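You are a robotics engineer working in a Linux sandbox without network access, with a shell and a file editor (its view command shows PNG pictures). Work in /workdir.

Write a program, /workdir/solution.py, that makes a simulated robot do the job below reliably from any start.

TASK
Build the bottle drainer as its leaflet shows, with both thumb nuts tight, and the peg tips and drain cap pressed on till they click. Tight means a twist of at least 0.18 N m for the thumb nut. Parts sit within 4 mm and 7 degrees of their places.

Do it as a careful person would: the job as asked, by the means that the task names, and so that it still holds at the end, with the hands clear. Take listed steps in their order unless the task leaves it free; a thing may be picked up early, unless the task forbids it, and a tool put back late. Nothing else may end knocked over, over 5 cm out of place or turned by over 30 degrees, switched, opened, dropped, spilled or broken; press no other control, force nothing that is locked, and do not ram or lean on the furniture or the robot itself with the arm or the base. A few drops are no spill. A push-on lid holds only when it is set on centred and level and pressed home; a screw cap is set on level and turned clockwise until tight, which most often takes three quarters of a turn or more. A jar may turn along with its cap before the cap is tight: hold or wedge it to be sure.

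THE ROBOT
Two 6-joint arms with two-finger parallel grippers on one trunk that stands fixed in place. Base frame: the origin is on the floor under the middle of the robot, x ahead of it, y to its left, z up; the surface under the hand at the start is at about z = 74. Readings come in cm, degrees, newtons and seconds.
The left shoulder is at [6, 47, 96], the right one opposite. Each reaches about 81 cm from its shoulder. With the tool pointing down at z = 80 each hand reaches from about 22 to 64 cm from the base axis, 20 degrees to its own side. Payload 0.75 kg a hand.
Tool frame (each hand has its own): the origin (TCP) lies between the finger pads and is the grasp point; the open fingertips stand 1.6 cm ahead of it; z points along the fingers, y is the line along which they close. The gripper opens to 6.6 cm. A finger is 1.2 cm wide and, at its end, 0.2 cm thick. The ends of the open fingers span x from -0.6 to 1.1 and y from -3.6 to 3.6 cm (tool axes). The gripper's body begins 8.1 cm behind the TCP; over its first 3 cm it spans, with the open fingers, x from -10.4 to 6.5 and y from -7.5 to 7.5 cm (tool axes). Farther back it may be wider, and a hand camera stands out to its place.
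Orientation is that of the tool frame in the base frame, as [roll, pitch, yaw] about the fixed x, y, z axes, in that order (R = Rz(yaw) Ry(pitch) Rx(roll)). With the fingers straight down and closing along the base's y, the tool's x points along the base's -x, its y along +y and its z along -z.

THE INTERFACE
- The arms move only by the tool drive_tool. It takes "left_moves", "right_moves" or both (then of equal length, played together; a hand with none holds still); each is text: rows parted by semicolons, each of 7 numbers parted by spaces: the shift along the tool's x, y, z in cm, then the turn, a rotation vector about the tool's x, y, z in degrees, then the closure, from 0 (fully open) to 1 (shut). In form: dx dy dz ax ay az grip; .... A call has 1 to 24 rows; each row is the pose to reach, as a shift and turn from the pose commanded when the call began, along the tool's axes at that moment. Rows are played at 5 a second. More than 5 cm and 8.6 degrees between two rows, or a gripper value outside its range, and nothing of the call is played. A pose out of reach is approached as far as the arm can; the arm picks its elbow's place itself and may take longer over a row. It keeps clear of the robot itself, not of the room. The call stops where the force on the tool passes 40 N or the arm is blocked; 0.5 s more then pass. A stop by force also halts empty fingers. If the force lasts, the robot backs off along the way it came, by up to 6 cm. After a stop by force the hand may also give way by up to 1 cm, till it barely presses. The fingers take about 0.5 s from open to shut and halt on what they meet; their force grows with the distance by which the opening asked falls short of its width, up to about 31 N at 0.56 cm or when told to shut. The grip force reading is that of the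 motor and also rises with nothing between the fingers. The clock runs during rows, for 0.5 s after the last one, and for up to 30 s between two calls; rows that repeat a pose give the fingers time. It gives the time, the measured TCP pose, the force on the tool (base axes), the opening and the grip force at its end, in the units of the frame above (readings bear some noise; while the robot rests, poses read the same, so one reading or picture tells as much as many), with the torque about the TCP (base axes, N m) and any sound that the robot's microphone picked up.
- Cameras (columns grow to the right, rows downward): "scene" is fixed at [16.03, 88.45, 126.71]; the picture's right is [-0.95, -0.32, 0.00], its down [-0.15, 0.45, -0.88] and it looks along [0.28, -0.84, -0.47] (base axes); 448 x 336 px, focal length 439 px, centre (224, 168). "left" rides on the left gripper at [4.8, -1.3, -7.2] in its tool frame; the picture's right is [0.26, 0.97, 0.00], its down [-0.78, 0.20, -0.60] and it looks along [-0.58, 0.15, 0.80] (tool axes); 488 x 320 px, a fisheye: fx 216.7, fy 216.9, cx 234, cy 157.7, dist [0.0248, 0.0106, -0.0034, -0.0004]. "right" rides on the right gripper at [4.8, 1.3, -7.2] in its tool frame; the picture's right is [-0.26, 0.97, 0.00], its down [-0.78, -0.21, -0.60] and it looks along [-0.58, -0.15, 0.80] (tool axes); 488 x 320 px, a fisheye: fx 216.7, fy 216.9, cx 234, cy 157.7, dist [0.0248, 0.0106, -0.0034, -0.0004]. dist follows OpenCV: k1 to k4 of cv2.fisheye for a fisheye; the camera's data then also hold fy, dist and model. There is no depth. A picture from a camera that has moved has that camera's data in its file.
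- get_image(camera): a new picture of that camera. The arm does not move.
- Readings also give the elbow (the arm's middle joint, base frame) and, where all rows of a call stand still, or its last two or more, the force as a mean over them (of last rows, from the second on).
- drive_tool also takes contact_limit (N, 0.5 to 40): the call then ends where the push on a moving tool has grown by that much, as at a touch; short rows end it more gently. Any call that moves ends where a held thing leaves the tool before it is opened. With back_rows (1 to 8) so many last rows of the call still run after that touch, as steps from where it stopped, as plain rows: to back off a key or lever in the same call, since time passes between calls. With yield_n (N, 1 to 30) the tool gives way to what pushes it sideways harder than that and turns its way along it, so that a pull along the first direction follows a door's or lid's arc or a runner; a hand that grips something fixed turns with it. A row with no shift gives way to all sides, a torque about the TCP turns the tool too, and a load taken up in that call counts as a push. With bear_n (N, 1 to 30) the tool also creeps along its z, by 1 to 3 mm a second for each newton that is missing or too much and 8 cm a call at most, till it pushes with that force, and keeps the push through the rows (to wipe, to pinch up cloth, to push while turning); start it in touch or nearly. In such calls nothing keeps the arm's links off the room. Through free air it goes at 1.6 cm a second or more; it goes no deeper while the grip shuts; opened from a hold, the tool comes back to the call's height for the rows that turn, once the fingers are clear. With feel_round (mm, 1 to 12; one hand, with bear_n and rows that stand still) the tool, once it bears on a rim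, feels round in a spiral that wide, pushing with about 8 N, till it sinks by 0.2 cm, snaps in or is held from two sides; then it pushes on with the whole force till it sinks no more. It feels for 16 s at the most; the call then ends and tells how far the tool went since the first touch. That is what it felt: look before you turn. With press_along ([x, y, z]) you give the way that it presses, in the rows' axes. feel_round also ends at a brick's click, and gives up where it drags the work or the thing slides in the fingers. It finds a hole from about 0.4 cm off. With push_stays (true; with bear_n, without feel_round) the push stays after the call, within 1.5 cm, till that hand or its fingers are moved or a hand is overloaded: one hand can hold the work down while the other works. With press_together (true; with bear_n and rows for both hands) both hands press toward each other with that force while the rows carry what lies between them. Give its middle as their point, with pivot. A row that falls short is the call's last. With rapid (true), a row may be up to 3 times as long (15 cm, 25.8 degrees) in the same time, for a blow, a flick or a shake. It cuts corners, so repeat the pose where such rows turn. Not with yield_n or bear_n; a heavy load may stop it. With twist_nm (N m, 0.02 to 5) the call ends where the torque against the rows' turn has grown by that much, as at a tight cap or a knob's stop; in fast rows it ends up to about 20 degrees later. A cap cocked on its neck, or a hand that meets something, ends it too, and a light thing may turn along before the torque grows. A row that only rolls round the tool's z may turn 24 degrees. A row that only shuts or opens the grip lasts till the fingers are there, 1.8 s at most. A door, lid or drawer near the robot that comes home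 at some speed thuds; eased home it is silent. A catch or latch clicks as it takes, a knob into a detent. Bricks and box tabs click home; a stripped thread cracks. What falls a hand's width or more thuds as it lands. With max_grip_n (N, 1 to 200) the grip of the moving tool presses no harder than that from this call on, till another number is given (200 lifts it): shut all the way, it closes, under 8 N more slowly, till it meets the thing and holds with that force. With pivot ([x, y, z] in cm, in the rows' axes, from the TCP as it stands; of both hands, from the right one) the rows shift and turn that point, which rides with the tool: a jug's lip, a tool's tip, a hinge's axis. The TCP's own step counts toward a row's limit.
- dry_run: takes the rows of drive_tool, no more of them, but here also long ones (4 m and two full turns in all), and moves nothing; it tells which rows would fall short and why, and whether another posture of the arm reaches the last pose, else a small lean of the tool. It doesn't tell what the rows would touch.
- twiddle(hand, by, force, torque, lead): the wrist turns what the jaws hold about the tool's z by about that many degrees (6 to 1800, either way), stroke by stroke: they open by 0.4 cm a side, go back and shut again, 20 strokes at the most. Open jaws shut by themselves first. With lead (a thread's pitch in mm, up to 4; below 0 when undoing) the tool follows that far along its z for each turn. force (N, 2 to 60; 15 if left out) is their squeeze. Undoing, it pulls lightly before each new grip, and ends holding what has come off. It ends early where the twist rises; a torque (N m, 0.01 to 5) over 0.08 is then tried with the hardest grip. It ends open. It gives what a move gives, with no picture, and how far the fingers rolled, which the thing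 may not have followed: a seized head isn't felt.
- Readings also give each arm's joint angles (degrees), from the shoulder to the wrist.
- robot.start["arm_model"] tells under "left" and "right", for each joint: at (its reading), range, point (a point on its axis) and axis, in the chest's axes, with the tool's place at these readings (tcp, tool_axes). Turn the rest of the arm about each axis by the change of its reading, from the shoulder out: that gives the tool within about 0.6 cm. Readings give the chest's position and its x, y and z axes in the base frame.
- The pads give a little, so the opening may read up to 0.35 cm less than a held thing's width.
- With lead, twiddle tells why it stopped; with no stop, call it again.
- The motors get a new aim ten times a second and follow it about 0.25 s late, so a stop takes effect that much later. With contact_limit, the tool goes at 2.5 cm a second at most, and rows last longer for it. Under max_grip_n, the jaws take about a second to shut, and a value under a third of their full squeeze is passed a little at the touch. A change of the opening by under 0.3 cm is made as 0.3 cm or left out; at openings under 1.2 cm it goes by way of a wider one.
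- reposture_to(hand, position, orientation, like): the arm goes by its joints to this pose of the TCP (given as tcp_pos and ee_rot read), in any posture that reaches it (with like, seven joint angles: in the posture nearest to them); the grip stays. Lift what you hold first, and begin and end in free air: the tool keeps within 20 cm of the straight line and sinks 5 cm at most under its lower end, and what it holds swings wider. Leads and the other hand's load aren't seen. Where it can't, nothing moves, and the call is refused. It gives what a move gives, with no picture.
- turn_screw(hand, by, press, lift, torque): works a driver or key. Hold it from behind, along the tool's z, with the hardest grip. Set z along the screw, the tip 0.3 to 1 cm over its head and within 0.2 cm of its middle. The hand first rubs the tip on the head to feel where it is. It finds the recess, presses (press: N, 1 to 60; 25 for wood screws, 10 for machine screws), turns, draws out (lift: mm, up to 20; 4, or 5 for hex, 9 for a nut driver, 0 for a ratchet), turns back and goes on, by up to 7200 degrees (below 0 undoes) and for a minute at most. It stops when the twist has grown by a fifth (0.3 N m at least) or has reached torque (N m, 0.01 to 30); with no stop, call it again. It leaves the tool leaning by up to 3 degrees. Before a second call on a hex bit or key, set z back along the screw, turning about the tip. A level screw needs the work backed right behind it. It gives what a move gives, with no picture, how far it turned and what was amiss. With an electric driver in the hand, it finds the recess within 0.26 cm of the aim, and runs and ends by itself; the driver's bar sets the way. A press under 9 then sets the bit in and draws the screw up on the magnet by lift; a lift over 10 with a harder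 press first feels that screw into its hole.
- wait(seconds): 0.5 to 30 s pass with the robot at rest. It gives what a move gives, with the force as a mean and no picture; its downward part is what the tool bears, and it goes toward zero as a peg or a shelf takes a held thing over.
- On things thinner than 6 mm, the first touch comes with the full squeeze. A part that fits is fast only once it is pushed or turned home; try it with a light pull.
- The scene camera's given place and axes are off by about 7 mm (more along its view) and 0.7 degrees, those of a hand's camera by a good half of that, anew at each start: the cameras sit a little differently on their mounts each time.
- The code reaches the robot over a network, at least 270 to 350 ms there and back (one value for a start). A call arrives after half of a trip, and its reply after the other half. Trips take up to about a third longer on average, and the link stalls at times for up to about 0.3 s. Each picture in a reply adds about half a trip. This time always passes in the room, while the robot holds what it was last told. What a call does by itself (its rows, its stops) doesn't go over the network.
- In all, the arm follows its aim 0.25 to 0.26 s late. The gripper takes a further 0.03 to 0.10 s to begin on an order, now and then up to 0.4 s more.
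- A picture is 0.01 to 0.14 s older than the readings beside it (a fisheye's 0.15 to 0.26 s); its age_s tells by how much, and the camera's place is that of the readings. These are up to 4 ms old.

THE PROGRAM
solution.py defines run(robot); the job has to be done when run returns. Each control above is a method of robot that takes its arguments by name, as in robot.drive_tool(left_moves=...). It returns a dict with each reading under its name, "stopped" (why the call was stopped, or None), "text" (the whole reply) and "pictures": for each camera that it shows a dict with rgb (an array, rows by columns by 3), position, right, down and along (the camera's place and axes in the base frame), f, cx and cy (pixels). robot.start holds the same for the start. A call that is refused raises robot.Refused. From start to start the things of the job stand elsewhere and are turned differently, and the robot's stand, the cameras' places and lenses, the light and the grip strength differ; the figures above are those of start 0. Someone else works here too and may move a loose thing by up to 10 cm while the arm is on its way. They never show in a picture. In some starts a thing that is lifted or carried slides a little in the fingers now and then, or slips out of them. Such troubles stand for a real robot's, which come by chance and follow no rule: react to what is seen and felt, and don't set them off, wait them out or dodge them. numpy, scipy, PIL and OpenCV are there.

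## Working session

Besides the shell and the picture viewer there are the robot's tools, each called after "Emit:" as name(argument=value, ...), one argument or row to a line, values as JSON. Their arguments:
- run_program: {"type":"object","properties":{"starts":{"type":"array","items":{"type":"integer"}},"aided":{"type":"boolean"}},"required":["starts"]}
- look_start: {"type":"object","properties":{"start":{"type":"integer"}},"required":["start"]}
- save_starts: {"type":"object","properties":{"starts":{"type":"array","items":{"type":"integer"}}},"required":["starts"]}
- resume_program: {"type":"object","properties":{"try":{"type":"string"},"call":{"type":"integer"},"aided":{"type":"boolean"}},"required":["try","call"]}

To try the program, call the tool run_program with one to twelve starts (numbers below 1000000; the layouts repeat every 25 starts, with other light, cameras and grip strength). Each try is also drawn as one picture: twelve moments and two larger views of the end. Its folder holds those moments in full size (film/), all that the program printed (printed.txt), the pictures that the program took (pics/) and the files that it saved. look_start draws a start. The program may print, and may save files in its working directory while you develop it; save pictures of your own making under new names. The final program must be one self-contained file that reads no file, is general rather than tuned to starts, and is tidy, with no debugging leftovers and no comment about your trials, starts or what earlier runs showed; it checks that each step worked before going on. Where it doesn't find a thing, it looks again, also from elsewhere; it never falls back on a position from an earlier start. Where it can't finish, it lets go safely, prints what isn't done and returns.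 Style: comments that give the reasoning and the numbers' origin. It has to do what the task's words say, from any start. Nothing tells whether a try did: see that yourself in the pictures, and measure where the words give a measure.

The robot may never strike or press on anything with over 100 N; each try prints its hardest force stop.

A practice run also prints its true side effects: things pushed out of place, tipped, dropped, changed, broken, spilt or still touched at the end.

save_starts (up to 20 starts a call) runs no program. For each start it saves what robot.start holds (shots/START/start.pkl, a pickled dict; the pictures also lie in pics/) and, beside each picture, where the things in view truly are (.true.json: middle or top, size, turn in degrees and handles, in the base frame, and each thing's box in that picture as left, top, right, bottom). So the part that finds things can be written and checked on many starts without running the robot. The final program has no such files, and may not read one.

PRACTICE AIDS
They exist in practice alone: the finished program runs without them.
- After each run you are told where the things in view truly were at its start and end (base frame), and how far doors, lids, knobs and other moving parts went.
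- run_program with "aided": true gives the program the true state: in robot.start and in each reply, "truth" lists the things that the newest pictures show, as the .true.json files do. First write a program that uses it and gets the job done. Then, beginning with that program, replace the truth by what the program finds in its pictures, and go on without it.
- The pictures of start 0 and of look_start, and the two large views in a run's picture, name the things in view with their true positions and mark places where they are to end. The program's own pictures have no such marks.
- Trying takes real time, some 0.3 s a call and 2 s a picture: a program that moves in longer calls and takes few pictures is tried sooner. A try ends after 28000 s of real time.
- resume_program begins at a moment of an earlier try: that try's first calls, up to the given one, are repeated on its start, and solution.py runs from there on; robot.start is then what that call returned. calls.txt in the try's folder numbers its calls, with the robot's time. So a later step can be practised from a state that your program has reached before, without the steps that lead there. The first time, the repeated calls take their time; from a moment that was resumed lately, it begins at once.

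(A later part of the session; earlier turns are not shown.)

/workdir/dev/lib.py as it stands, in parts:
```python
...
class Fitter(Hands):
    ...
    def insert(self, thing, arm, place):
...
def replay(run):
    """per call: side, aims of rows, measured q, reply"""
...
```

```bash
cd /workdir; cat src/f_see.py src/g_scene.py
```

```text
# ---------------------------------------------------------------- seeing parts

def ramp(x, low, high):
    return np.clip((x - low) / (high - low), 0, 1)


def balance(arm, pictures, base):
    """Take the cast of light and camera out of an arm's pictures.

    The commonest tint beside the base is the mat's, and it is made that of the mat in average light.
    """
    spots = np.stack(grid(np.arange(-17, 10), np.arange(-30, 31), 0), -1) + base[:3, 3]
    spots = spots[BASE.solid.distance(apply(inv(base), spots)) > 2]
    rgb = np.concatenate([sample(p.rgb, p.pixels(spots))[sample(p.free, p.pixels(spots)) > 0.99] for p in pictures]) + 1.0
    rgb = rgb[(rgb.min(1) > 30) & (rgb.max(1) < 250)]
    warmth, levels = np.log(rgb[:, 0] / rgb[:, 2]), np.arange(-0.6, 0.6, 0.02)
    rgb = rgb[max((abs(warmth - level) < 0.05 for level in levels), key=np.sum)]
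    gains = (0.97, 1, 1.04) / np.median(rgb / rgb[:, 1:2], 0)
    arm.gains = arm.gains * gains
    for picture in pictures:
        picture.rgb = balanced(picture.rgb, gains)


def likeness(rgb, colour):
    """How much pixels look like a colour, 0 to 1. The ramps lie between the parts' and their surroundings' tints."""
    top = rgb.max(-1) + np.float32(4)  # with this pedestal, black and its noise count as grey
    r, g, b = np.moveaxis((rgb + np.float32(4)) / top[..., None], -1, 0)
    return {
        'yellow': lambda: ramp(np.minimum(r, g) - b, 0.28, 0.38) * ramp(g, 0.6, 0.7),
        'green': lambda: ramp(g - r, 0.01, 0.11) * ramp(g - b, 0.04, 0.14),
        'blue': lambda: ramp(b - r, 0.16, 0.27) * ramp(b - g, 0.03, 0.1),
        'orange': lambda: ramp(r - b, 0.5, 0.6) * ramp(r - g, 0.22, 0.3) * ramp(g - b, 0.08, 0.15),
        'red': lambda: ramp(r - g, 0.33, 0.46) * ramp(g - b, 0.18, 0.1),
        'wood': lambda: ramp(r - b, 0.14, 0.26) * ramp(r - b, 0.64, 0.54) * ramp(r - g, 0.03, 0.1),
        'mat': lambda: ramp(r - b, 0.1, 0.02) * ramp(g - r, 0.25, 0.15),
        'paper': lambda: ramp(top, 110, 150) * ramp(b, 0.62, 0.72) * ramp(g, 0.8, 0.88),
        'dark': lambda: ramp(top, 230, 180) * ramp(np.minimum(np.minimum(r, g), b), 0.45, 0.6),  # it may gleam
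        'metal': lambda: ramp(np.minimum(np.minimum(r, g), b), 0.2, 0.35),
    }[colour]()


def edge_evidence(picture, kind, T, moves, cover, slip, lenience):
    """What a picture offers for each visible edge point of a thing at T.

    Gives the point's shift in pixels under each of the small moves and under a slip of the whole picture, the
    offsets and weights of the edges near it, and whether it lies on the outline.
    """
    seen = inv(picture.camera) @ T
    edges, outline = kind.solid.edges(inv(seen)[:3, 3], norm(apply(seen, kind.solid.frames[0, :3, 3])) / 70)
    keep = sample(picture.free, picture.project(apply(seen, edges[:, 0]))) > 0.99
    for solid in (cover, picture.other_arm and Solid(picture.other_arm)):
        if solid:
            keep &= ~solid.hides(apply(T, edges[:, 0] + 0.1 * edges[:, 2]), picture.camera[:3, 3])
    if keep.sum() < 6:
        return None
    edges, outline = edges[keep], outline[keep]
    at, along, normal = project_edges(picture, seen, edges)
    J = np.c_[((picture.pixels(apply(moves @ T, edges[:, 0])) - at) * normal).sum(-1).T / 1e-3, slip * normal]
    image = cv2.GaussianBlur(picture.rgb.astype(np.float32), (0, 0), 0.5)
    slope, offsets = slopes(image, at, along, normal, min(2.5 * norm(J).max() + 1, 45))
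    height, place = peaks(norm(slope), offsets)
    inside, outside = (at[:, None] + (place + k)[..., None] * normal[:, None] for k in (-1.3, 1.8))
    free = (sample(picture.free, inside) > 0.99) & (sample(picture.free, outside) > 0.99)
    inside, outside = sample(image, inside), sample(image, outside)
    own, beyond = likeness(inside, kind.colour), likeness(outside, kind.colour)
    fits = own * np.where(outline[:, None], 1 - (0.6 if kind.colour not in ('dark', 'metal') else 0) * beyond, beyond)
    fits = lenience + (1 - lenience) * fits
    weight = ramp(height / (norm(inside + outside) / 2 + 40), 0.012, 0.06) * fits * free
    best = np.argsort(-weight * np.exp(-0.5 * (place / (2 * norm(J)[:, None] + 1)) ** 2), axis=1)[:, :6]
    return J, np.take_along_axis(place, best, 1), np.take_along_axis(weight, best, 1), outline


DRAWS = np.random.default_rng(0).standard_normal((1200, 6))


def fit_thing(kind, T, pictures, sizes, pivot=None, cover=None, slip=1.0, lenience=0.35):
    """Fit a thing's pose to its edges. It may be off T by sizes (3 shifts, 3 turns) in the frame pivot.

    Shade and glare spoil colours, so an edge of the wrong colour still counts by lenience. Gives the pose, the
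    share of its outline that was met, and the covariance left of the six numbers.
    """
    pivot = T if pivot is None else pivot
    sizes, riding = np.maximum(sizes, 1e-4), inv(pivot) @ T
    off, doubt, share = np.zeros(6), np.diag(sizes ** 2), 0
    for scale in (1, 0.4, 0.1):
        moves = pivot @ pose(off + 1e-3 * np.diag(sizes * scale)) @ inv(pivot @ pose(off))
        found = [e for p in pictures if (e := edge_evidence(p, kind, T, moves, cover, slip, lenience))]
        if not found:
            return T, 0, doubt
        J = np.concatenate([np.c_[e[0][:, :6], np.kron(np.eye(len(found))[k], e[0][:, 6:])]
                            for k, e in enumerate(found)])
        place, weight, outline = (np.concatenate([e[k] for e in found]) for k in (1, 2, 3))
        home = np.r_[-off / sizes / scale, np.zeros(J.shape[1] - 6)]
        stiff = 3 * np.r_[[scale ** 2] * 6, np.ones(J.shape[1] - 6)]  # neighbouring points err together

        def climb(x, spread):
            for spread in np.geomspace(spread, 0.8, 7):
                met = weight * np.exp(-0.5 * ((place - (J @ x)[:, None]) / spread) ** 2)
                best = np.arange(len(J)), met.argmax(1)
                H = J.T @ (J * met[best][:, None]) / spread ** 2 + np.diag(stiff)
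                x = np.linalg.solve(H, J.T @ (met[best] * place[best]) / spread ** 2 + stiff * home)
            return met[best].sum() - 0.5 * stiff @ (x - home) ** 2, x, met[best], H

        spread = np.clip(0.35 * np.median(norm(J)), 1.5, 5)
        starts = np.zeros((1, J.shape[1]))
        if scale > 0.2:  # try many poses on some of the points, and climb from the best of them
            some = slice(None, None, len(J) // 150 + 1)
            misses = np.float32(DRAWS @ J[some, :6].T)[..., None] - np.float32(place[some])
            met = (np.float32(weight[some]) / (1 + (misses / np.float32(spread)) ** 2)).max(-1).mean(-1)
            draws = DRAWS[np.argsort(0.002 * (DRAWS ** 2).sum(1) - met)[:7]]
            starts = np.r_[starts, np.pad(draws, ((0, 0), (0, J.shape[1] - 6)))]
        _, x, met, H = max((climb(start, spread) for start in starts), key=lambda result: result[0])
        off = off + x[:6] * sizes * scale
        T, share = pivot @ pose(off) @ riding, met[outline].sum() / max(outline.sum(), 12)
        doubt = 3 * inv(H)[:6, :6] * np.outer(sizes, sizes) * scale ** 2
    return T, share, doubt


class PlanView:
    """What several pictures show at one height over a patch of the table, from above: rows x, columns y."""
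    CELL = 0.3

    def __init__(self, pictures, middle, half, height):
        self.pictures, self.corner, self.height = pictures, np.asarray(middle[:2]) - half, height
        x, y = np.mgrid[0:2 * half[0]:self.CELL, 0:2 * half[1]:self.CELL] + self.corner[:, None, None]
        self.points = points = np.dstack([x, y, 0 * x + TABLE + height])
        self.rgb, self.seen = [], []
        for picture in pictures:
            pixels = picture.pixels(points)
            steep = unit(points - picture.camera[:3, 3])[..., 2] < -0.5
            self.rgb.append(sample(picture.rgb, pixels))
            self.seen.append((sample(picture.free, pixels) > 0.99) & steep)
        self.rgb, self.seen = np.array(self.rgb), np.array(self.seen)
        self.count = self.seen.sum(0)

    def votes(self, colour):
        """The share of the pictures that show a colour in each cell.

        A dark nut may gleam as bright as the mat or vanish in a shadow, so for it the black dot of its hole counts.
        """
        if colour == 'dark':
            ring = cv2.circle(np.zeros((9, 9), np.uint8), (4, 4), 4, 1)
            levels = (picture.brightness(0.7) for picture in self.pictures)
            shown = [ramp(sample(cv2.dilate(cv2.erode(level, ring) - level, np.ones((5, 5))), p.pixels(self.points)), 0.08, 0.3)
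                     for p, level in zip(self.pictures, levels)]
        else:
            shown = [likeness(rgb, colour) for rgb in self.rgb]
        return np.float32((shown * self.seen).sum(0) / (self.count + 0.3))

    def matches(self, colour, solid, yaws, count):
        """The best places, apart from each other, for a solid's section at this height: (score, pose)."""
        reach = int((norm(solid.frames[:, :2, 3]) + norm(solid.halves)).max() / self.CELL) + 5
        x, y = np.mgrid[-reach:reach + 1, -reach:reach + 1] * self.CELL
        votes, scores = np.pad(self.votes(colour), reach, 'edge'), []
        for yaw in yaws:
            gap = solid.distance(apply(turn('z', -yaw), np.dstack([x, y, 0 * x + self.height])), 2.0)
            inside, around = gap < 0.12, (gap > 0.4) & (gap < 1.3)
            template = np.float32(inside / inside.sum() - around / around.sum())
            scores.append(cv2.matchTemplate(votes, template, cv2.TM_CCORR))
        score, which = np.max(scores, 0), np.argmax(scores, 0)
        cells = np.argwhere((score == ndimage.maximum_filter(score, 11)) & (score > 0.1))
        found = [(score[i, j], flat(*(self.corner + self.CELL * np.array([i, j])), yaws[which[i, j]])) for i, j in cells]
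        return sorted(found, key=lambda match: -match[0])[:count]
# ---------------------------------------------------------------- the scene

class Thing:
    """A thing on the table; place is its pose on the base once it is fitted, origin where it was last taken from."""

    def __init__(self, kind, T, holder=None):
        self.kind, self.pose, self.origin, self.holder, self.place = kind, T, T, holder, None
        self.turned = 0  # how far a nut has been turned on its stud

    def middle(self):
        return apply(self.pose, self.kind.height / 2 * EZ)

    def play(self):
        """How far it may be off its known pose: shifted on the table, or leaning in its holder."""
        return np.array((0.15, 0.15, 0.03, 1.5, 1, 1) if self.holder else (0.3, 0.3, 0.03, 0, 0, 3))


# For each kind that lies about loose: how many the leaflet lists, and the height at which it is looked for.
LOOSE = {BOX: (1, 6), DIVIDER: (1, 6), BAR: (1, 0.8), CAP: (1, 1.3), TIP: (4, 1.3), NUT: (2, 1.4)}
COUNTS = {PEG: 4, POST: 2, HOOP: 4, **{kind: count for kind, (count, _) in LOOSE.items()}}
FLAT_SIZES, SEATED_SIZES = np.array([0.4, 0.4, 0.03, 0, 0, 5]), np.array([0.1, 0.1, 0.4, 2, 2, 1])


def sure(kind):
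    """The share of an outline that must be met. Chance gives up to 0.25, or 0.35 where no colour tells."""
    return {'metal': 0.45, 'dark': 0.35, 'wood': 0.15}.get(kind.colour, 0.27)


def nearest(pictures, point, count):
    """The pictures that show a point from nearest."""
    showing = [p for p in pictures if sample(p.free, p.pixels(point)) > 0.99]
    return sorted(showing, key=lambda p: norm(p.camera[:3, 3] - point))[:count]


def has_hole(T, pictures):
    """Whether a nut's black hole shows: in log brightness it lies 0.3 or more under all the top, a shadow 0.02."""
    top, ring = apply(T, NUT.height * EZ), turn('z', np.arange(0, 360, 30))[:, :3, 0]
    levels = [sample(p.brightness(0.5), p.pixels(top + np.array([0.9 * ring, 0.15 * ring]))) for p in nearest(pictures, top, 6)]
    return np.median([rim.min() - hole.min() for rim, hole in levels] or [0]) > 0.13


class Scene:
    """What stands where. The kit lies on a mat; whatever is beside or behind the mat is kept clear of as a whole."""

    def __init__(self):
        self.base, self.mat, self.leaflet = Thing(BASE, None), None, None
        self.things, self.missing = [self.base], []

    def of(self, kind):
        return [thing for thing in self.things if thing.kind is kind]

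    def built(self):
        return [self.base] + [thing for thing in self.things if thing.place is not None]

    def pieces(self, but=()):
        return [piece for thing in self.things if thing not in but and thing.pose is not None
                for piece in thing.kind.solid.at(thing.pose)]

    def room(self):
        """The table, the robot's trunk, and the space kept for other people's things."""
        pieces = [block(200, 200, 0, TABLE)] + TRUNK.pieces
        if self.mat is None:  # until the survey is done, all is taken to be as tall as the posts
            return pieces + [block(200, 200, 0, TABLE + 19)]
        depth, width, _ = MAT.solid.halves[0]
        return pieces + [block(40, 30, 0, 10.5, self.mat @ shift(0, side * (width + 37), 0)) for side in (-1, 1)] + [
            block(20, 30, 0, 24, self.mat @ shift(depth + 11, -width - 36.5, 0)),  # the next kit's tap, far right
            block(20, 30, 0, 34, self.mat @ shift(depth + 25, -width - 29, 0)),  # and its leaflet
            block(40, 30, 0, 20, self.mat @ shift(0, -width - 53, 0)),
            block(10, 100, 0, 60, self.mat @ shift(depth + 30, 0, 0)),
            block(10, 21.7, 0, 36, self.leaflet @ turn('y', 15) @ shift(10, 0, 0))]  # our leaflet leans back

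    def move_base(self, T):
        self.base.pose = T
        for thing in self.things:
            if thing.place is not None:
                thing.pose = T @ thing.place

    def mount(self, thing, place):
        thing.place, thing.pose, thing.holder, thing.turned = place, self.base.pose @ place, None, 0

    def fitted(self, kind, place):
        """The parts of a kind that are fitted at a place, over it or under it."""
        return [thing for thing in self.of(kind) if thing.place is not None and norm((thing.place - place)[:2, 3]) < 1]

    def is_free(self, kind, T):
        """Whether a thing at T would stand on or just by the mat, and not inside another."""
        middle = apply(T, min(kind.height / 2, 6) * EZ)
        in_base = (abs(apply(inv(self.base.pose), middle)[:2]) < RIM[2]).all()
        return ((abs(middle - self.mat[:3, 3])[:2] < MAT.solid.halves[0, :2] + (0 if kind is RACK else (11, 6))).all()
                and not in_base and Solid(self.pieces()).distance(middle) > 0.7
                and Solid(self.room()[1:]).distance(middle) > -0.5)

    def fits(self, kind, guesses, pictures, sizes):
        """Poses of a kind that the pictures bear out near the guesses, best first."""
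        cover = Solid(self.pieces())

        def fit(T):
            return fit_thing(kind, T, nearest(pictures, apply(T, 0.7 * kind.height * EZ), 6), sizes, cover=cover, lenience=0)

        fits = sorted(map(fit, guesses), key=lambda fit: -fit[1])
        if kind in (RACK, BOX) and fits and fits[0][1] < 0.55:  # a rectangle also fits crosswise, with one corner right
            step = np.ptp(kind.solid.halves[0, :2])
            fits += map(fit, fits[0][0] @ shift(*grid((-step, step), (-step, step)), 0) @ turn('z', 90))
        return [T for T, share, _ in sorted(fits, key=lambda fit: -fit[1])
                if share > sure(kind) and (kind is not NUT or has_hole(T, pictures))]

    def gather(self, kind, guesses, pictures, sizes, holder=None):
        """Take the best fits of a kind into the scene, until there are as many as the leaflet lists."""
        for T in self.fits(kind, guesses, pictures, sizes):
            if self.lacks(kind) and self.is_free(kind, T):
                self.things.append(Thing(kind, T, holder))

    def lacks(self, kind):
        return len(self.of(kind)) < COUNTS[kind]

    def review(self, pictures, near):
        """Bring the loose things round a point up to date, and forget those that the pictures do not bear out."""
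        for thing in list(self.things):
            if thing.kind in COUNTS and thing.place is None and thing.pose is not None and norm((thing.middle() - near)[:2]) < 14:
                self.things.remove(thing)
                self.missing.append(thing)
        for thing in list(self.missing):
            seats = [self.base.pose @ place for place in HANDLING[thing.kind].places if not self.fitted(thing.kind, place)]
            for T in (self.fits(thing.kind, [thing.pose], pictures, thing.play())
                      or self.fits(thing.kind, seats, pictures, SEATED_SIZES)):  # it may have slipped into its seat
                if self.lacks(thing.kind) and all(t.pose is None or norm((t.pose - T)[:3, 3]) > 1.5 for t in self.of(thing.kind)):
                    thing.pose = T
                    self.missing.remove(thing)
                    self.things.append(thing)

    def survey(self, pictures):
        """Find in the pictures whatever is not yet known."""
        if self.mat is None:
            view = PlanView(pictures, self.base.pose[:2, 3] - (6, 0), (34, 54), 0)
            self.mat = view.matches('mat', MAT.solid, [0], 1)[0][1]
            self.find_leaflet(pictures)
        views = lru_cache(lambda height: PlanView(pictures, self.mat[:2, 3] + (3, 0), MAT.solid.halves[0, :2] + (9, 8), height))

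        def guesses(kind, height, count, solid=None):
            yaws = np.arange(0, kind.period or 1, 3 if kind is BAR else 6)
            found = views(height).matches(kind.colour, solid or kind.solid, yaws, 60)
            return [T for _, T in found if self.is_free(kind, T)][:count]

        if self.lacks(PEG) and len(pegs := np.array([T[:3, 3] for T in guesses(PEG, 6, 4)])) == 4:
            # Pegs and posts stand in 2 x 3 holes, 6 cm apart, so their rack lies one of four ways under the pegs.
            yaws = heading(pegs[0] - pegs.mean(0)) + np.arange(45, 360, 90)
            holes = shift(*grid((-6, 0, 6), (-3, 3))[::-1], 0.4)
            self.find_rack(flat(*pegs.mean(0)[:2], yaws) @ shift(0, 3, 0), pictures,
                           {PEG: (holes[:4], (0.2, 0.2, 0.03, 1.5, 1.5, 0)),
                            POST: (holes[4:], (0.15, 0.15, 0.03, 1.2, 1.2, 2))})
        if self.lacks(HOOP):  # the hoops stand 4.2 cm apart and lean either way
            self.find_rack(guesses(RACK, 2.3, 6), pictures,
                           {HOOP: (shift(0, 4.2 * np.arange(-1.5, 2), 0.35), (0.15, 0.2, 0.03, 7, 0.5, 1))})
        for kind, (count, height) in LOOSE.items():
            if kind is DIVIDER and self.lacks(kind):  # it leans a little in a slotted stand, half a cm over the table
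                self.gather(kind, [T @ shift(0, 0, 0.5) for T in guesses(kind, height, 2)], pictures,
                            FLAT_SIZES + (0, 0, 0, 0.5, 3, 0))
                for divider in self.of(kind):
                    divider.holder = Thing(STAND, flat(*divider.pose[:2, 3], heading(divider.pose[:3, 1]) - 90))
                    self.things.append(divider.holder)
            elif self.lacks(kind):  # seen from many sides, the open box looks filled
                look = {BOX: Solid([block(2.6, 3.6, 0, 7.2)]), NUT: Solid([rod(0.3, 0, 2)])}.get(kind)
                self.gather(kind, guesses(kind, height, count + 3, look), pictures, FLAT_SIZES * (2 if kind is BOX else 1))

    def find_leaflet(self, pictures):
        """The leaflet's foot is the straight line behind the mat across which paper begins most sharply."""
        view = PlanView(pictures, self.mat[:2, 3] + (27, 3), (9, 32), 0)
        paper, best = view.votes('paper'), 0
        middle = (view.points * paper[..., None]).sum((0, 1)) / (paper.sum() + 1e-9)
        self.leaflet = self.mat @ shift(21, 0, 0)
        for yaw in range(-16, 17):
            T = flat(*middle[:2], yaw)
            strips = np.maximum(2 * apply(inv(T), view.points)[..., 0] + 60, 0).astype(int).ravel()
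            rise = np.bincount(strips, np.gradient(paper, axis=0).ravel())
            if rise.max() > best:
                best, self.leaflet = rise.max(), T @ shift(rise.argmax() / 2 - 30, 0, 0)
        # Along that line, its 42 cm lie where most paper and least else is seen.
        behind, along, _ = np.moveaxis(apply(inv(self.leaflet), view.points), -1, 0)
        strip, offsets = (abs(behind - 1.3) < 0.7) & (view.count > 0), np.arange(-10, 10, 0.25)
        scores = (abs(along[strip] - offsets[:, None]) < 21.3) @ (paper[strip] - 0.3)
        self.leaflet = self.leaflet @ shift(0, offsets[scores.argmax()], 0)

    def find_rack(self, guesses, pictures, contents):
        """Wood on wood shows badly, so a rack counts as found only with all that stands in it."""
        known = self.things
        for T in self.fits(RACK, guesses, pictures, 2 * FLAT_SIZES):
            rack = Thing(RACK, T)
            self.things = known + [rack]
            for kind, (places, sizes) in contents.items():
                self.gather(kind, T @ places, pictures, sizes, rack)
            if not any(map(self.lacks, contents)):
                return
        self.things = known
```

```bash
cd /workdir; cat ed.py lg.sh tb.sh th.py tt.py ti.py tn.py sh.py; python tn.py 015
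```

```text
def sub(f, a, b, n=1):
    f='/workdir/'+(f if '/' in f else __import__('glob').glob('/workdir/src/%s_*.py'%f)[0][9:]); s=open(f).read()
    assert s.count(a)>=1 and (n==0 or s.count(a)==n), (f,a,s.count(a)); open(f,'w').write(s.replace(a,b))
def redef(f, name, text):
    """replace a function or method"""
    import ast,glob
    f=glob.glob('/workdir/src/%s_*.py'%f)[0]; s=open(f).read(); L=s.split('\n')
    n,=[n for n in ast.walk(ast.parse(s)) if isinstance(n,(ast.FunctionDef,ast.ClassDef)) and n.name==name]
    a=min([n.lineno]+[d.lineno for d in n.decorator_list])
    open(f,'w').write('\n'.join(L[:a-1]+(text.strip('\n').split('\n') if text else [])+L[n.end_lineno+(not text):]))
#!/bin/bash
cat "$@" | sed -E 's/ +/ /g;s/\[ /[/g;s/ \]/]/g;s/([^0-9])0\.([0-9])/\1.\2/g;s/array//g;s/ c[0-9]+\]/]/' | cut -c1-${W:-260}
#!/bin/bash
# tb.sh pattern before runs...
p=$1; b=$2; shift 2
for r in "$@"; do grep -B$b "TROUBLE.*\($p\)" $r/out.txt | grep -v '^--' | W=${W:-150} ./lg.sh | sed -E "s/^\[([0-9]+) [0-9]+s\]/${r##*start}@\1/; s/TROUBLE [a-z_]+ /!! /; s/ \['.*//"; done
# truth history of a thing: th.py run name a b
import sys,pickle,numpy as np
run,nm=sys.argv[1:3]; a,b=(int(x) for x in sys.argv[3:5])
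f=open(f'runs/{run}/spy.pkl','rb'); last=None
while True:
    try: n,name,kw,o=pickle.load(f)
    except EOFError: break
    if not a<=n<=b or name=='get_image': continue
    s=[(t['centre'],t['yaw'],t['tilt']) for t in o.get('truth') or [] if nm in t['name']]
    if s!=last: 
        side='left' if 'left_moves' in kw else 'right'
        print(n,'%.0f'%o['t'],side[0],o[side+'_tcp_pos'],str(s).replace(' ',''))
    last=s
import sys; sys.path.insert(0,'dev')
from lib import *
run=sys.argv[1]; a,b=int(sys.argv[2]),int(sys.argv[3])
f=open(f'runs/{run}/spy.pkl','rb'); shown=0
while True:
    try: n,name,kw,o=pickle.load(f)
    except EOFError: break
    if not a<=n<=b: continue
    for t in o.get('truth') or []:
        if 'nut' in t['name'] and t['centre'][2]>85 and shown<2: print(n,t); shown+=1
    if name=='drive_tool':
        s='left' if 'left_moves' in kw else 'right'; rows=np.array([r.split() for r in kw[s+'_moves'].split(';')],float)
        print(n,s[0],len(rows),'rz %.0f g%.1f'%(rows[-1,5],rows[-1,6]),'T',o[s+'_wrist_torque'],'F',o[s+'_wrist_force'],'w',o[s+'_width'],'ff',o[s+'_finger_force'],(o['stopped'] or '')[:30])
# 'in' heights and presses per kind
import sys,glob,re,numpy as np
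np.set_printoptions(precision=2,suppress=True,linewidth=250)
D={};P={}
for r in sorted(sum([glob.glob('runs/%s_*'%a) for a in sys.argv[1:]],[])):
    try: L=open(r+'/out.txt').readlines()
    except OSError: continue
    for i,l in enumerate(L):
        if m:=re.search(r'sight ([a-z ]+?) (base|share)',l): k=m.group(1)
        if m:=re.search(r'\] in \[(.*?)\]',l): v=np.array(m.group(1).split(),float); D.setdefault(k,[]).append((v[2],np.hypot(*v[:2])))
        if (m:=re.search(r'\] press ([\d.]+) \[(.*?)\]',l)) and not any('] press' in x for x in L[i+1:i+3]): P.setdefault(k,[]).append((float(m.group(1)),float(m.group(2).split()[2])))
for k,v in D.items():
    v=np.array(v); print(k,len(v),'z',np.percentile(v[:,0],[0,50]),np.sort(v[:,0])[-9:],'xy',np.median(v[:,1]).round(2),np.sort(v[:,1])[-3:],'| press',*([np.sort(np.array(P[k])[:,0])[-5:],np.percentile(np.array(P[k])[:,1],[0,50,100])] if k in P else []))
# summary of all nut tightenings
import sys,glob,re
for r in sorted(glob.glob('runs/%s_*'%sys.argv[1])):
    H=None
    for l in open(r+'/out.txt'):
        if '] range' in l: H=[]; rng=l.split('range')[1].split(); t0=int(l.split()[1][:-1])
        m=re.search(r'nut thumb nut base \[.*?\] ([\d.]+) \[(.*?)\]',l)
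        if m: H.append(float(m.group(2).split()[2]))
        if H is not None and ('TIGHT' in l or 'TROUBLE' in l): print(r[-2:],rng[0][0],rng[1],rng[2][:-3],'n',len(H),'%ds'%(int(l.split()[1][:-1])-t0),H[1:2],H[-3:],l.split('] ',1)[1].strip()[:100]); H=None
# sh.py run-prefix start:n,... : close-ups of traces
import sys; sys.path.insert(0,'dev')
from lib import *
show_trace(None,[('%s_start%s'%(sys.argv[1],a.split(':')[0]),int(a.split(':')[1])) for a in sys.argv[2].split(',')],size=int(sys.argv[3]) if len(sys.argv)>3 else 240,cols=int(sys.argv[4]) if len(sys.argv)>4 else 6,draw=len(sys.argv)<6)Traceback (most recent call last):
  File "/workdir/tn.py", line 8, in <module>
    if m: H.append(float(m.group(2).split()[2]))
          ^^^^^^^^
AttributeError: 'NoneType' object has no attribute 'append'
```

```bash
cd /workdir; grep -n "===== peg tip" runs/015_start55/out.txt | head -3; awk '/===== peg tip/{f=1} f' runs/015_start55/out.txt | cut -c1-230 | head -90
```

```text
235:[1040 2459s c96] ===== peg tip R20 1.28
244:[1059 2502s c97] ===== peg tip L15 1.20
251:[1086 2579s c99] ===== peg tip L15+L20 2.67
[1040 2459s c96] ===== peg tip R20 1.28
[1042 2465s c96] #102 take peg tip base [-100] share 0.67 off [-0.   -0.04 -0.    0.   -0.   -0.  ]
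[1045 2470s c96] gripped 1.67 [-0.    0.01 -0.02]
[1051 2487s c96] held [0.55 0.58 0.47]
[1051 2487s c96] #103 sight peg tip base [73, -100] 0.79:0.07 0.65:0.06 2 share 0.55 unsure 0.054 off [ 0.08  0.03 -0.13 -0.07  0.14  0.  ]
[1054 2494s c96] in [0.14 0.16 0.36] entry 1.10 [-0.03  0.01  0.12] [0.03 0.17 0.49]
[1055 2495s c96] press 8 [0.01 0.11 0.18]
[1056 2497s c96]   ! ['heard: snap']
[1056 2497s c96] press 12 [-0.1   0.16 -0.31]
[1059 2502s c97] ===== peg tip L15 1.20
[1062 2511s c97] #104 take peg tip base [-100] share 0.64 off [ 0.27  0.25 -0.   -0.   -0.   -0.  ]
[1065 2517s c97] gripped 1.73 [-0.    0.05 -0.01]
[1073 2541s c97] held [0.56 0.62 0.53]
[1073 2541s c97] #105 sight peg tip base [66, 66] 0.71:0.09 0.72:0.06 2 share 0.62 unsure 0.057 off [-0.14 -0.   -0.25  0.12 -9.57  0.04]
[1074 2545s c97] TROUBLE fit the peg tip has shifted too far in the fingers ['fit', 'insert', 'enter']
[1086 2579s c98] looked again [48.2  3.5 86.8] []
[1086 2579s c99] ===== peg tip L15+L20 2.67
[1088 2587s c99] TRUTH peg tip [33.7  9.3 75.4] tilt 10 yaw 64.00 hand 1
[1092 2593s c99] #106 take peg tip base [54] share 0.63 off [-0.29 -0.23 -0.    0.   -0.    0.  ]
[1095 2600s c99] gripped 1.67 [ 0.04  0.04 -0.1 ]
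[1102 2617s c100] held [0.5  0.63 0.52]
[1102 2617s c100] #107 sight peg tip base [72, 54] 0.72:0.10 0.72:0.02 2 share 0.63 unsure 0.057 off [ -0.14   0.01  -0.26   0.02 -11.19   0.01]
[1105 2626s c100] in [ 0.07 -0.27  0.19] entry 1.10 [-0.09 -0.09  0.5 ] [ 0.03  0.05 -0.12]
[1106 2627s c100] press 8 [ 0.07 -0.18  0.1 ]
[1107 2629s c100] press 12 [ 0.13 -0.19  0.05]
[1108 2630s c100] press 16 [ 0.14 -0.2  -0.  ]
[1109 2632s c100]   ! ['heard: snap', 'stopped in row 3 (left hand): the force on the tool passed its limit at 40 N (the readings are from after the stop) (reset)']
[1111 2637s c100] TROUBLE fit the left arm was stopped: stopped in row 3 (left hand): the force on the tool passed its limit at 40 N (the readings are from after the stop); the commanded pose is now the measured one ['fit', 'inser
[1135 2702s c101] looked again [33.73  9.43 74.  ] []
[1135 2702s c101] ===== peg tip L15 1.72
[1137 2708s c101] #108 take peg tip base [50] share 0.43 off [ 0.55  0.06  0.    0.    0.   -0.  ]
[1140 2714s c101] TROUBLE fit the peg tip was not gripped ['fit', 'fetch', 'take', 'grip']
[1160 2767s c102] looked again [33.74  9.77 74.  ] []
[1160 2767s c103] ===== peg tip L15 1.71
[1162 2772s c103] #109 take peg tip base [73] share 0.62 off [-0.11 -0.09 -0.   -0.   -0.    0.  ]
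[1165 2778s c103] gripped 1.70 [ 0.01 -0.04  0.02]
[1171 2794s c104] held [0.54 0.72 0.39]
[1171 2794s c104] #110 sight peg tip base [71, 74] 0.06:0.03 0.09:0.01 2 share 0.72 unsure 0.052 off [ -0.26   0.04  -0.17   0.17 -13.79   0.07]
[1172 2797s c104] TROUBLE fit the peg tip has shifted too far in the fingers ['fit', 'insert', 'enter']
[1195 2860s c104] looked again [38.73 23.43 74.  ] []
[1195 2860s c105] ===== peg tip R40 2.60
[1197 2866s c105] #111 take peg tip base [55] share 0.61 off [ 0.06  0.05 -0.    0.    0.    0.  ]
[1200 2872s c105] gripped 1.70 [ 0.01 -0.   -0.04]
[1206 2886s c106] #112 sight peg tip base [65] 0.15:0.06 1 share 0.68 unsure 0.225 off [-0.35  0.12  0.23  0.09  1.25  0.05]
[1209 2894s c106] #113 sight peg tip base [65, -100] 0.15:0.06 0.09:0.12 1 share 0.68 unsure 0.225 off [-0.35  0.12  0.23  0.09  1.25  0.05]
[1212 2905s c106] #114 sight peg tip base [65, -100, -100] 0.15:0.06 0.09:0.12 0.10:0.02 1 share 0.68 unsure 0.225 off [-0.35  0.12  0.23  0.09  1.25  0.05]
[1215 2912s c107] in [-0.05  0.05 -0.01] entry 1.10 [ 0.04 -0.07  0.47] [-0.    0.01  0.3 ]
[1216 2914s c107] press 8 [-0.32  0.47 -1.35]
[1217 2915s c107] press 12 [ 0.01  0.4  -1.38]
[1218 2917s c107] press 16 [ 0.07  0.61 -1.42]
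[1219 2918s c107] press 20 [ 0.05  0.69 -1.44]
[1220 2920s c107] press 24 [ 0.04  0.78 -1.5 ]
[1221 2921s c107] press 28 [ 0.01  0.78 -1.53]
[1223 2928s c107] TROUBLE fit the peg tip did not click ['fit', 'insert', 'click_on']
[1247 2998s c107] looked again [ 38.58 -16.59  74.  ] []
[1247 2998s c108] ===== peg tip R10 1.07
[1249 3003s c108] #115 take peg tip base [-100] share 0.78 off [-0.11  0.02 -0.    0.   -0.    0.  ]
[1252 3009s c108] gripped 1.73 [-0.   -0.14 -0.13]
[1258 3024s c109] held [0.47 0.58 0.39]
[1258 3024s c109] #116 sight peg tip base [67, 64] 0.80:0.06 0.77:0.05 2 share 0.58 unsure 0.066 off [ -0.1   -0.01  -0.12  -0.11 -11.87  -0.04]
[1259 3027s c109] TROUBLE fit the peg tip has shifted too far in the fingers ['fit', 'insert', 'enter']
[1259 3027s c109] g tip has shifted too far in the fingers

During handling of the above exception, another exception occurred:

Traceback (most recent call last):
  File "solution.py", line 10, in run
    J.build(); say('DONE',J.undone)
    ~~~~~~~^^
  File "/workdir/dev/lib.py", line 2050, in build
    if not (borne and self.insist(self.fit, kind, place)):
                      ~~~~~~~~~~~^^^^^^^^^^^^^^^^^^^^^^^
  File "/workdir/dev/lib.py", line 1993, in insist
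    troubled(self, step, trouble)  # DEV
    ~~~~~~~~^^^^^^^^^^^^^^^^^^^^^
  File "/workdir/dev/lib.py", line 2201, in troubled
    if NTROUBLE[0] > 6 or SPY.t > 3600: raise Enough()
                                        ^^^^^^^^^^^^^^
lib.Enough
```

```bash
cd /workdir; cat > /tmp/a.py <<'E'
import sys; sys.path.insert(0,'dev')
from lib import *
for n,side,aims,q,o in replay('015_start55'):
    if 1103<=n<=1114: print(n,side[0],'aim',aims[-1],'q',q,'F',o[side+'_wrist_force'],'T',o[side+'_wrist_torque'],o[side+'_tcp_pos'],o[side+'_width'])
E
python /tmp/a.py; python sh.py 015 55:104,55:105,55:106,55:107,55:110 300 4; grep -h "TIGHT" runs/015_*/out.txt | tr '\n' ' '; python ti.py 015
```

```text
1103 l aim [-44.64  52.27  33.91  -1.77  84.57  -1.4 ] q [-44.93  53.16  33.72  -1.81  84.95  -1.95] F [-22.6, 22.5, -4.8] T [-0.12, -0.29, 0.08] [48.3, 3.92, 91.1] 1.76
1104 l aim [-44.6   52.43  34.83  -1.78  83.81  -1.37] q [-44.79  53.7   33.83  -1.74  84.71  -1.81] F [-21.8, 21.9, -4.4] T [-0.29, -0.13, 0.02] [48.42, 4.04, 90.48] 1.76
1105 l aim [-44.96  52.52  36.52  -1.74  82.03  -1.84] q [-45.04  53.55  35.68  -1.59  82.3   -2.  ] F [16.9, -16.2, 11.1] T [0.19, 0.27, -0.06] [48.44, 3.73, 89.69] 1.76
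1106 l aim [-45.03  53.96  37.1   -1.73  82.58  -1.91] q [-45.02  53.53  35.85  -1.72  82.55  -1.88] F [-1.0, 0.9, 13.2] T [-0.22, -0.29, -0.01] [48.32, 3.81, 89.6] 1.76
1107 l aim [-45.04  54.61  37.63  -1.74  82.01  -1.91] q [-45.03  53.44  36.14  -1.71  82.15  -1.88] F [5.6, -6.1, 20.3] T [0.21, -0.04, 0.01] [48.35, 3.77, 89.55] 1.76
1108 l aim [-45.05  55.26  38.09  -1.74  81.96  -1.91] q [-45.04  53.5   36.12  -1.71  82.11  -1.89] F [5.5, -6.4, 23.4] T [0.17, -0.04, 0.0] [48.35, 3.75, 89.5] 1.76
1109 l aim [-45.05  55.92  38.54  -1.75  81.91  -1.91] q [-45.01  53.58  36.96  -1.72  81.69  -1.95] F [-8.9, 8.5, -1.6] T [-0.17, -0.33, 0.03] [48.26, 3.88, 88.96] 1.73
1111 l aim [-45.2   36.89  53.64  -0.81  67.26  -2.31] q [-45.09  39.71  54.    -1.08  67.33  -2.22] F [20.0, -21.0, 2.0] T [0.16, 0.28, -0.01] [48.24, 4.14, 94.45] 1.73
1112 l aim [-45.2   36.89  53.64  -0.81  67.26  -2.31] q [-45.09  39.67  54.05  -1.08  67.32  -2.22] F [19.4, -19.3, 2.0] T [0.15, 0.3, 0.05] [48.23, 4.15, 94.46] 1.73
1113 l aim [  7.45 -18.1  107.25  -1.61  90.43   7.92] q [  7.01 -16.59 107.16  -1.43  90.02   7.61] F [11.9, 1.5, 3.4] T [0.04, -0.28, 0.04] [32.79, 49.79, 106.19] 1.73
1114 r aim [  36.69   21.74  101.13   86.73   27.77 -153.49] q [  36.79   22.17  101.44   85.43   27.66 -152.37] F [-0.6, 0.0, 1.1] T [-0.01, -0.02, -0.06] [45.43, -5.98, 94.52] 6.59
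[449 1010s c58] TIGHT 2244 1 [736 1802s c63] TIGHT 2244 1 [534 1392s c53] TIGHT 2228 1 [784 2019s c57] TIGHT 2196 1 [427 904s c39] TIGHT 2204 1 [614 1244s c42] TIGHT 2208 1 [453 1089s c53] TIGHT 2224 1 [755 1899s c57] TIGHT 2228 1 [532 1318s c61] TIGHT 2224 1 [859 2173s c67] TIGHT 2264 1 [913 2151s c66] TIGHT 2204 1 [552 1475s c51] TIGHT 2216 1 [801 2172s c55] TIGHT 2200 1 [528 1210s c71] TIGHT 2212 1 [801 1937s c75] TIGHT 2232 1 [509 1301s c65] TIGHT 2232 1 [747 1756s c68] TIGHT 2204 1 drain cap 11 z [0.1  0.29] [0.19 0.2  0.27 0.29 0.39 0.39 0.64 0.86 0.98] xy 0.06 [0.1  0.25 0.31] | press [12. 12. 12. 12. 12.] [-0.25 -0.04  0.09]
square post 24 z [1.96 2.43] [2.57 2.63 2.7  2.83 2.84 2.91 2.93 2.94 3.22] xy 0.12 [0.24 0.36 0.73] | press [ 7.  7.  7.  7. 14.] [-0.96 -0.19  3.1 ]
cross bar 12 z [0.76 1.17] [0.98 1.02 1.16 1.18 1.3  1.44 1.83 2.03 2.05] xy 0.14 [0.35 0.35 0.44] | press [ 7.  7.  7.  7. 14.] [-0.5  -0.15  0.52]
thumb nut 17 z [0.35 0.59] [0.59 0.6  0.61 0.61 0.61 0.62 0.65 0.67 0.69] xy 0.26 [0.33 0.34 0.37] | press
cutlery box 10 z [-0.11  0.14] [-0.09 -0.05  0.1   0.1   0.17  0.29  0.31  0.91  1.  ] xy 0.07 [0.11 0.2  0.25] | press [ 7.  7.  7.  7. 14.] [-1.48 -0.11  0.31]
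divider 8 z [5.52 5.71] [5.52 5.64 5.66 5.7  5.73 5.81 5.93 6.12] xy 0.07 [0.07 0.12 0.17] | press [ 7.  7.  7.  7. 14.] [-0.23 -0.17  0.37]
saucer hoop 32 z [0.28 0.46] [0.56 0.58 0.63 0.64 0.65 0.69 0.98 1.06 1.15] xy 0.08 [0.23 0.24 0.29] | press [7. 7. 7. 7. 7.] [-0.52 -0.28 -0.15]
bottle peg 36 z [0.9  1.31] [1.67 1.67 1.7  1.76 1.79 2.05 2.24 2.61 2.8 ] xy 0.09 [0.4  0.67 0.83] | press [14. 14. 14. 14. 14.] [-2.07  0.    0.7 ]
peg tip 31 z [-0.01  0.46] [0.51 0.51 0.53 0.57 0.57 0.59 0.6  0.62 0.63] xy 0.13 [0.27 0.27 0.28] | press [16. 16. 20. 24. 28.] [-1.53 -0.35  0.  ]
```

View /workdir/v/a.png

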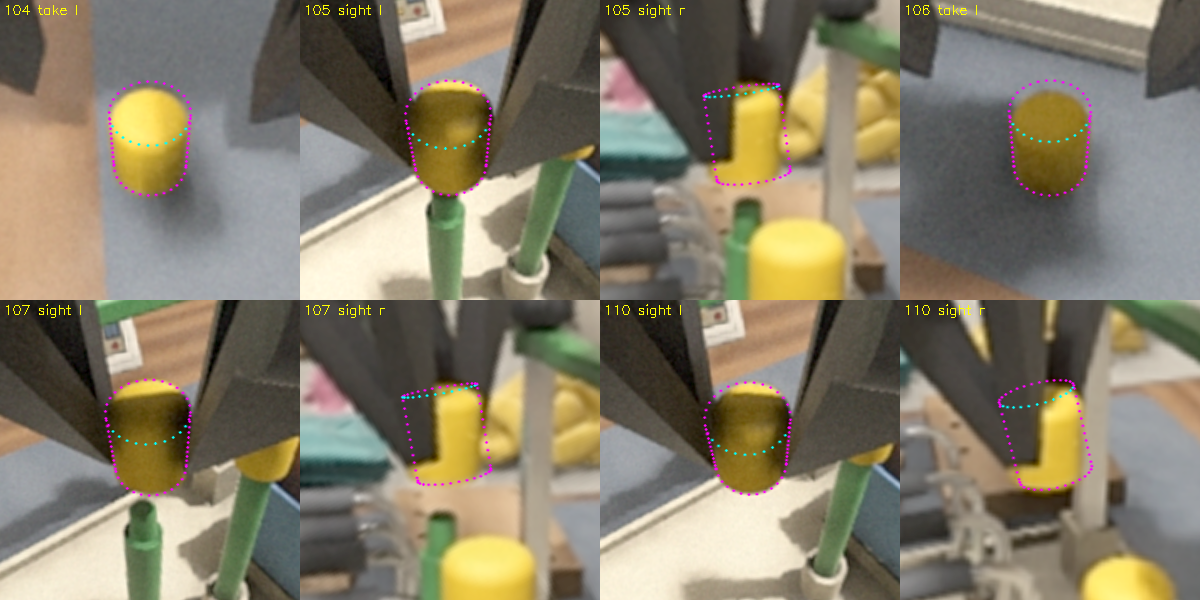

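```bash
cd /workdir; cat > tsw.py <<'E'
import sys,glob,re,numpy as np
D={}
for r in sorted(sum([glob.glob('runs/%s_*'%a) for a in sys.argv[1:]],[])):
    try: L=open(r+'/out.txt').readlines()
    except OSError: continue
    lean=None
    for l in L:
        if m:=re.search(r'===== ([a-z ]+) (\S+)',l): k=m.group(1); mm=re.findall(r'[LR](\d+)',m.group(2)); lean=int(mm[-1]) if mm else None
        if lean is not None and (m:=re.search(r'sight .* off \[(.*?)\]',l)):
            v=np.array(m.group(1).split(),float); D.setdefault(k,{}).setdefault(int(round(lean/5)*5),[]).append(int(round(v[4]))); lean=None
for k in D:
    print(k); print('  ',' | '.join('%d: %s'%(a,' '.join(map(str,sorted(b)))) for a,b in sorted(D[k].items())))
E
python tsw.py 012 013 014 015; ./tb.sh "shifted" 1 runs/015_* | grep -v '!!' | cut -c1-200
```

```text
drain cap
   0: -14 -13 1 5 | 5: -14 -11 -11 -4 -3 0 1 1 1 1 1 2 2 2 2 2 2 | 10: -16 -15 -14 -13 -11 -1 | 15: -15 -2 7 8 | 20: -15 5 | 25: 13 | 30: -4 4
square post
   10: 1 | 15: 0 1 1 1 1 | 20: 1 1 | 25: -1 0 1 1 1 | 30: 0 1 | 35: -3 -1 -1 1 1 2 2 | 45: -1 -1 -1 -1 0 0 1 1 1 | 50: 0 1 2 | 55: -3 -2 -2 -1 -1 -1 -1 -1 -1 -1 0 0 0 0 0 0 0 0 1 1 1 1 1 1 2 4 | 60: -3 -1 0 1 1 | 65: 0 1
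cross bar
   0: 0 | 5: 0 0 1 | 10: 0 | 15: -1 0 | 20: 0 | 30: -2 | 35: 0 0 0 0 | 40: 0 0 0 1 | 45: -1 -1 0 0 1 | 50: -2 0 0 0
thumb nut
   5: -2 0 0 1 1 1 2 4 5 5 6 | 10: 0 1 1 6 | 15: 0 1 1 3 | 20: -1 -1 0 0 0 0 0 1 1 1 2 2 2 3 3 4 | 25: -1 0 0 0 1 1 2 | 30: -1 -1 -1 -1 0 0 0 0 1 1 2 2 | 35: -1 -1 0 3 | 40: -2 -1 -1 8 | 45: -2 -1 -1 | 50: 1
cutlery box
   15: -1 0 1 1 | 20: -1 | 25: 1 | 30: 6 | 35: -5 0 0 1 1 | 40: 0 0 1 1 1 2 2 | 45: -1 0 0 0 1 | 50: -2 0
divider
   5: 0 | 10: 0 | 15: 0 5 | 20: 2 | 25: -2 1 1 8 | 35: -1 | 40: 1 1 | 45: 0 | 50: 0
saucer hoop
   0: -2 -1 -1 -1 -1 -1 0 1 1 1 1 1 | 5: -2 -1 -1 -1 -1 -1 -1 0 0 0 0 0 0 0 1 1 1 1 1 1 2 2 2 2 3 | 10: 0 0 0 1 1 1 1 | 15: -3 -1 0 0 0 1 | 20: 0 0 0 1 1 2 | 25: 0 1 | 30: 0 0 1 1 | 40: 1 | 45: 0
bottle peg
   5: 0 0 | 10: 0 1 | 15: -1 -1 0 0 0 0 1 1 | 20: -2 -2 0 0 0 1 1 | 25: -1 -1 -1 0 0 0 1 1 1 | 30: -2 -2 -2 -1 -1 -1 0 0 1 1 2 | 35: -1 0 0 0 0 0 1 | 40: -5 -2 -1 0 0 10 | 45: -1 0 0 1 1 1 1 1 1 1 | 50: 3 | 55: 1
peg tip
   5: -10 -9 -2 | 10: -12 -12 -10 -3 -2 -1 -1 0 | 15: -14 -10 -5 -3 -2 -1 -1 -1 0 | 20: -11 -10 -1 0 1 2 4 | 25: -10 1 2 6 13 | 30: 2 5 | 40: 0 1 3 4
47@87 #2 sight drain cap base [60, 69] 2 share .58 unsure .049 off [-.09 .04 -.18 .05 -13.8 .01]
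47@982 #101 sight peg tip base [-100, 71] .62:.17 .70:.08 2 share .62 unsure .046 off [-.31 .17 -.2 -.15 -10. -.04]
47@1010 #103 sight peg tip base [68, -100] .60:.11 .82:.15 2 share .50 unsure .053 off [.03 .08 -.34 .12 -5.01 .01]
47@1064 #107 sight peg tip base [68, 75] .59:.10 .86:.08 2 share .75 unsure .039 off [-.43 -.02 -.03 .16 -11.8 .06]
51@1006 #98 sight peg tip base [-100, 75] .55:.26 .60:.07 2 share .69 unsure .054 off [-.27 .09 -.19 .13 -10.38 .05]
52@139 #6 sight drain cap base [56, 59] 2 share .53 unsure .070 off [-.12 .02 -.04 -.02 -13.54 -.01]
55@160 #8 sight drain cap base [50, 60] 2 share .62 unsure .063 off [-.08 .01 -.38 -.07 -15.09 -.03]
55@1073 #105 sight peg tip base [66, 66] .71:.09 .72:.06 2 share .62 unsure .057 off [-.14 -0. -.25 .12 -9.57 .04]
55@1171 #110 sight peg tip base [71, 74] .06:.03 .09:.01 2 share .72 unsure .052 off [-.26 .04 -.17 .17 -13.79 .07]
55@1258 #116 sight peg tip base [67, 64] .80:.06 .77:.05 2 share .58 unsure .066 off [-.1 -.01 -.12 -.11 -11.87 -.04]
```

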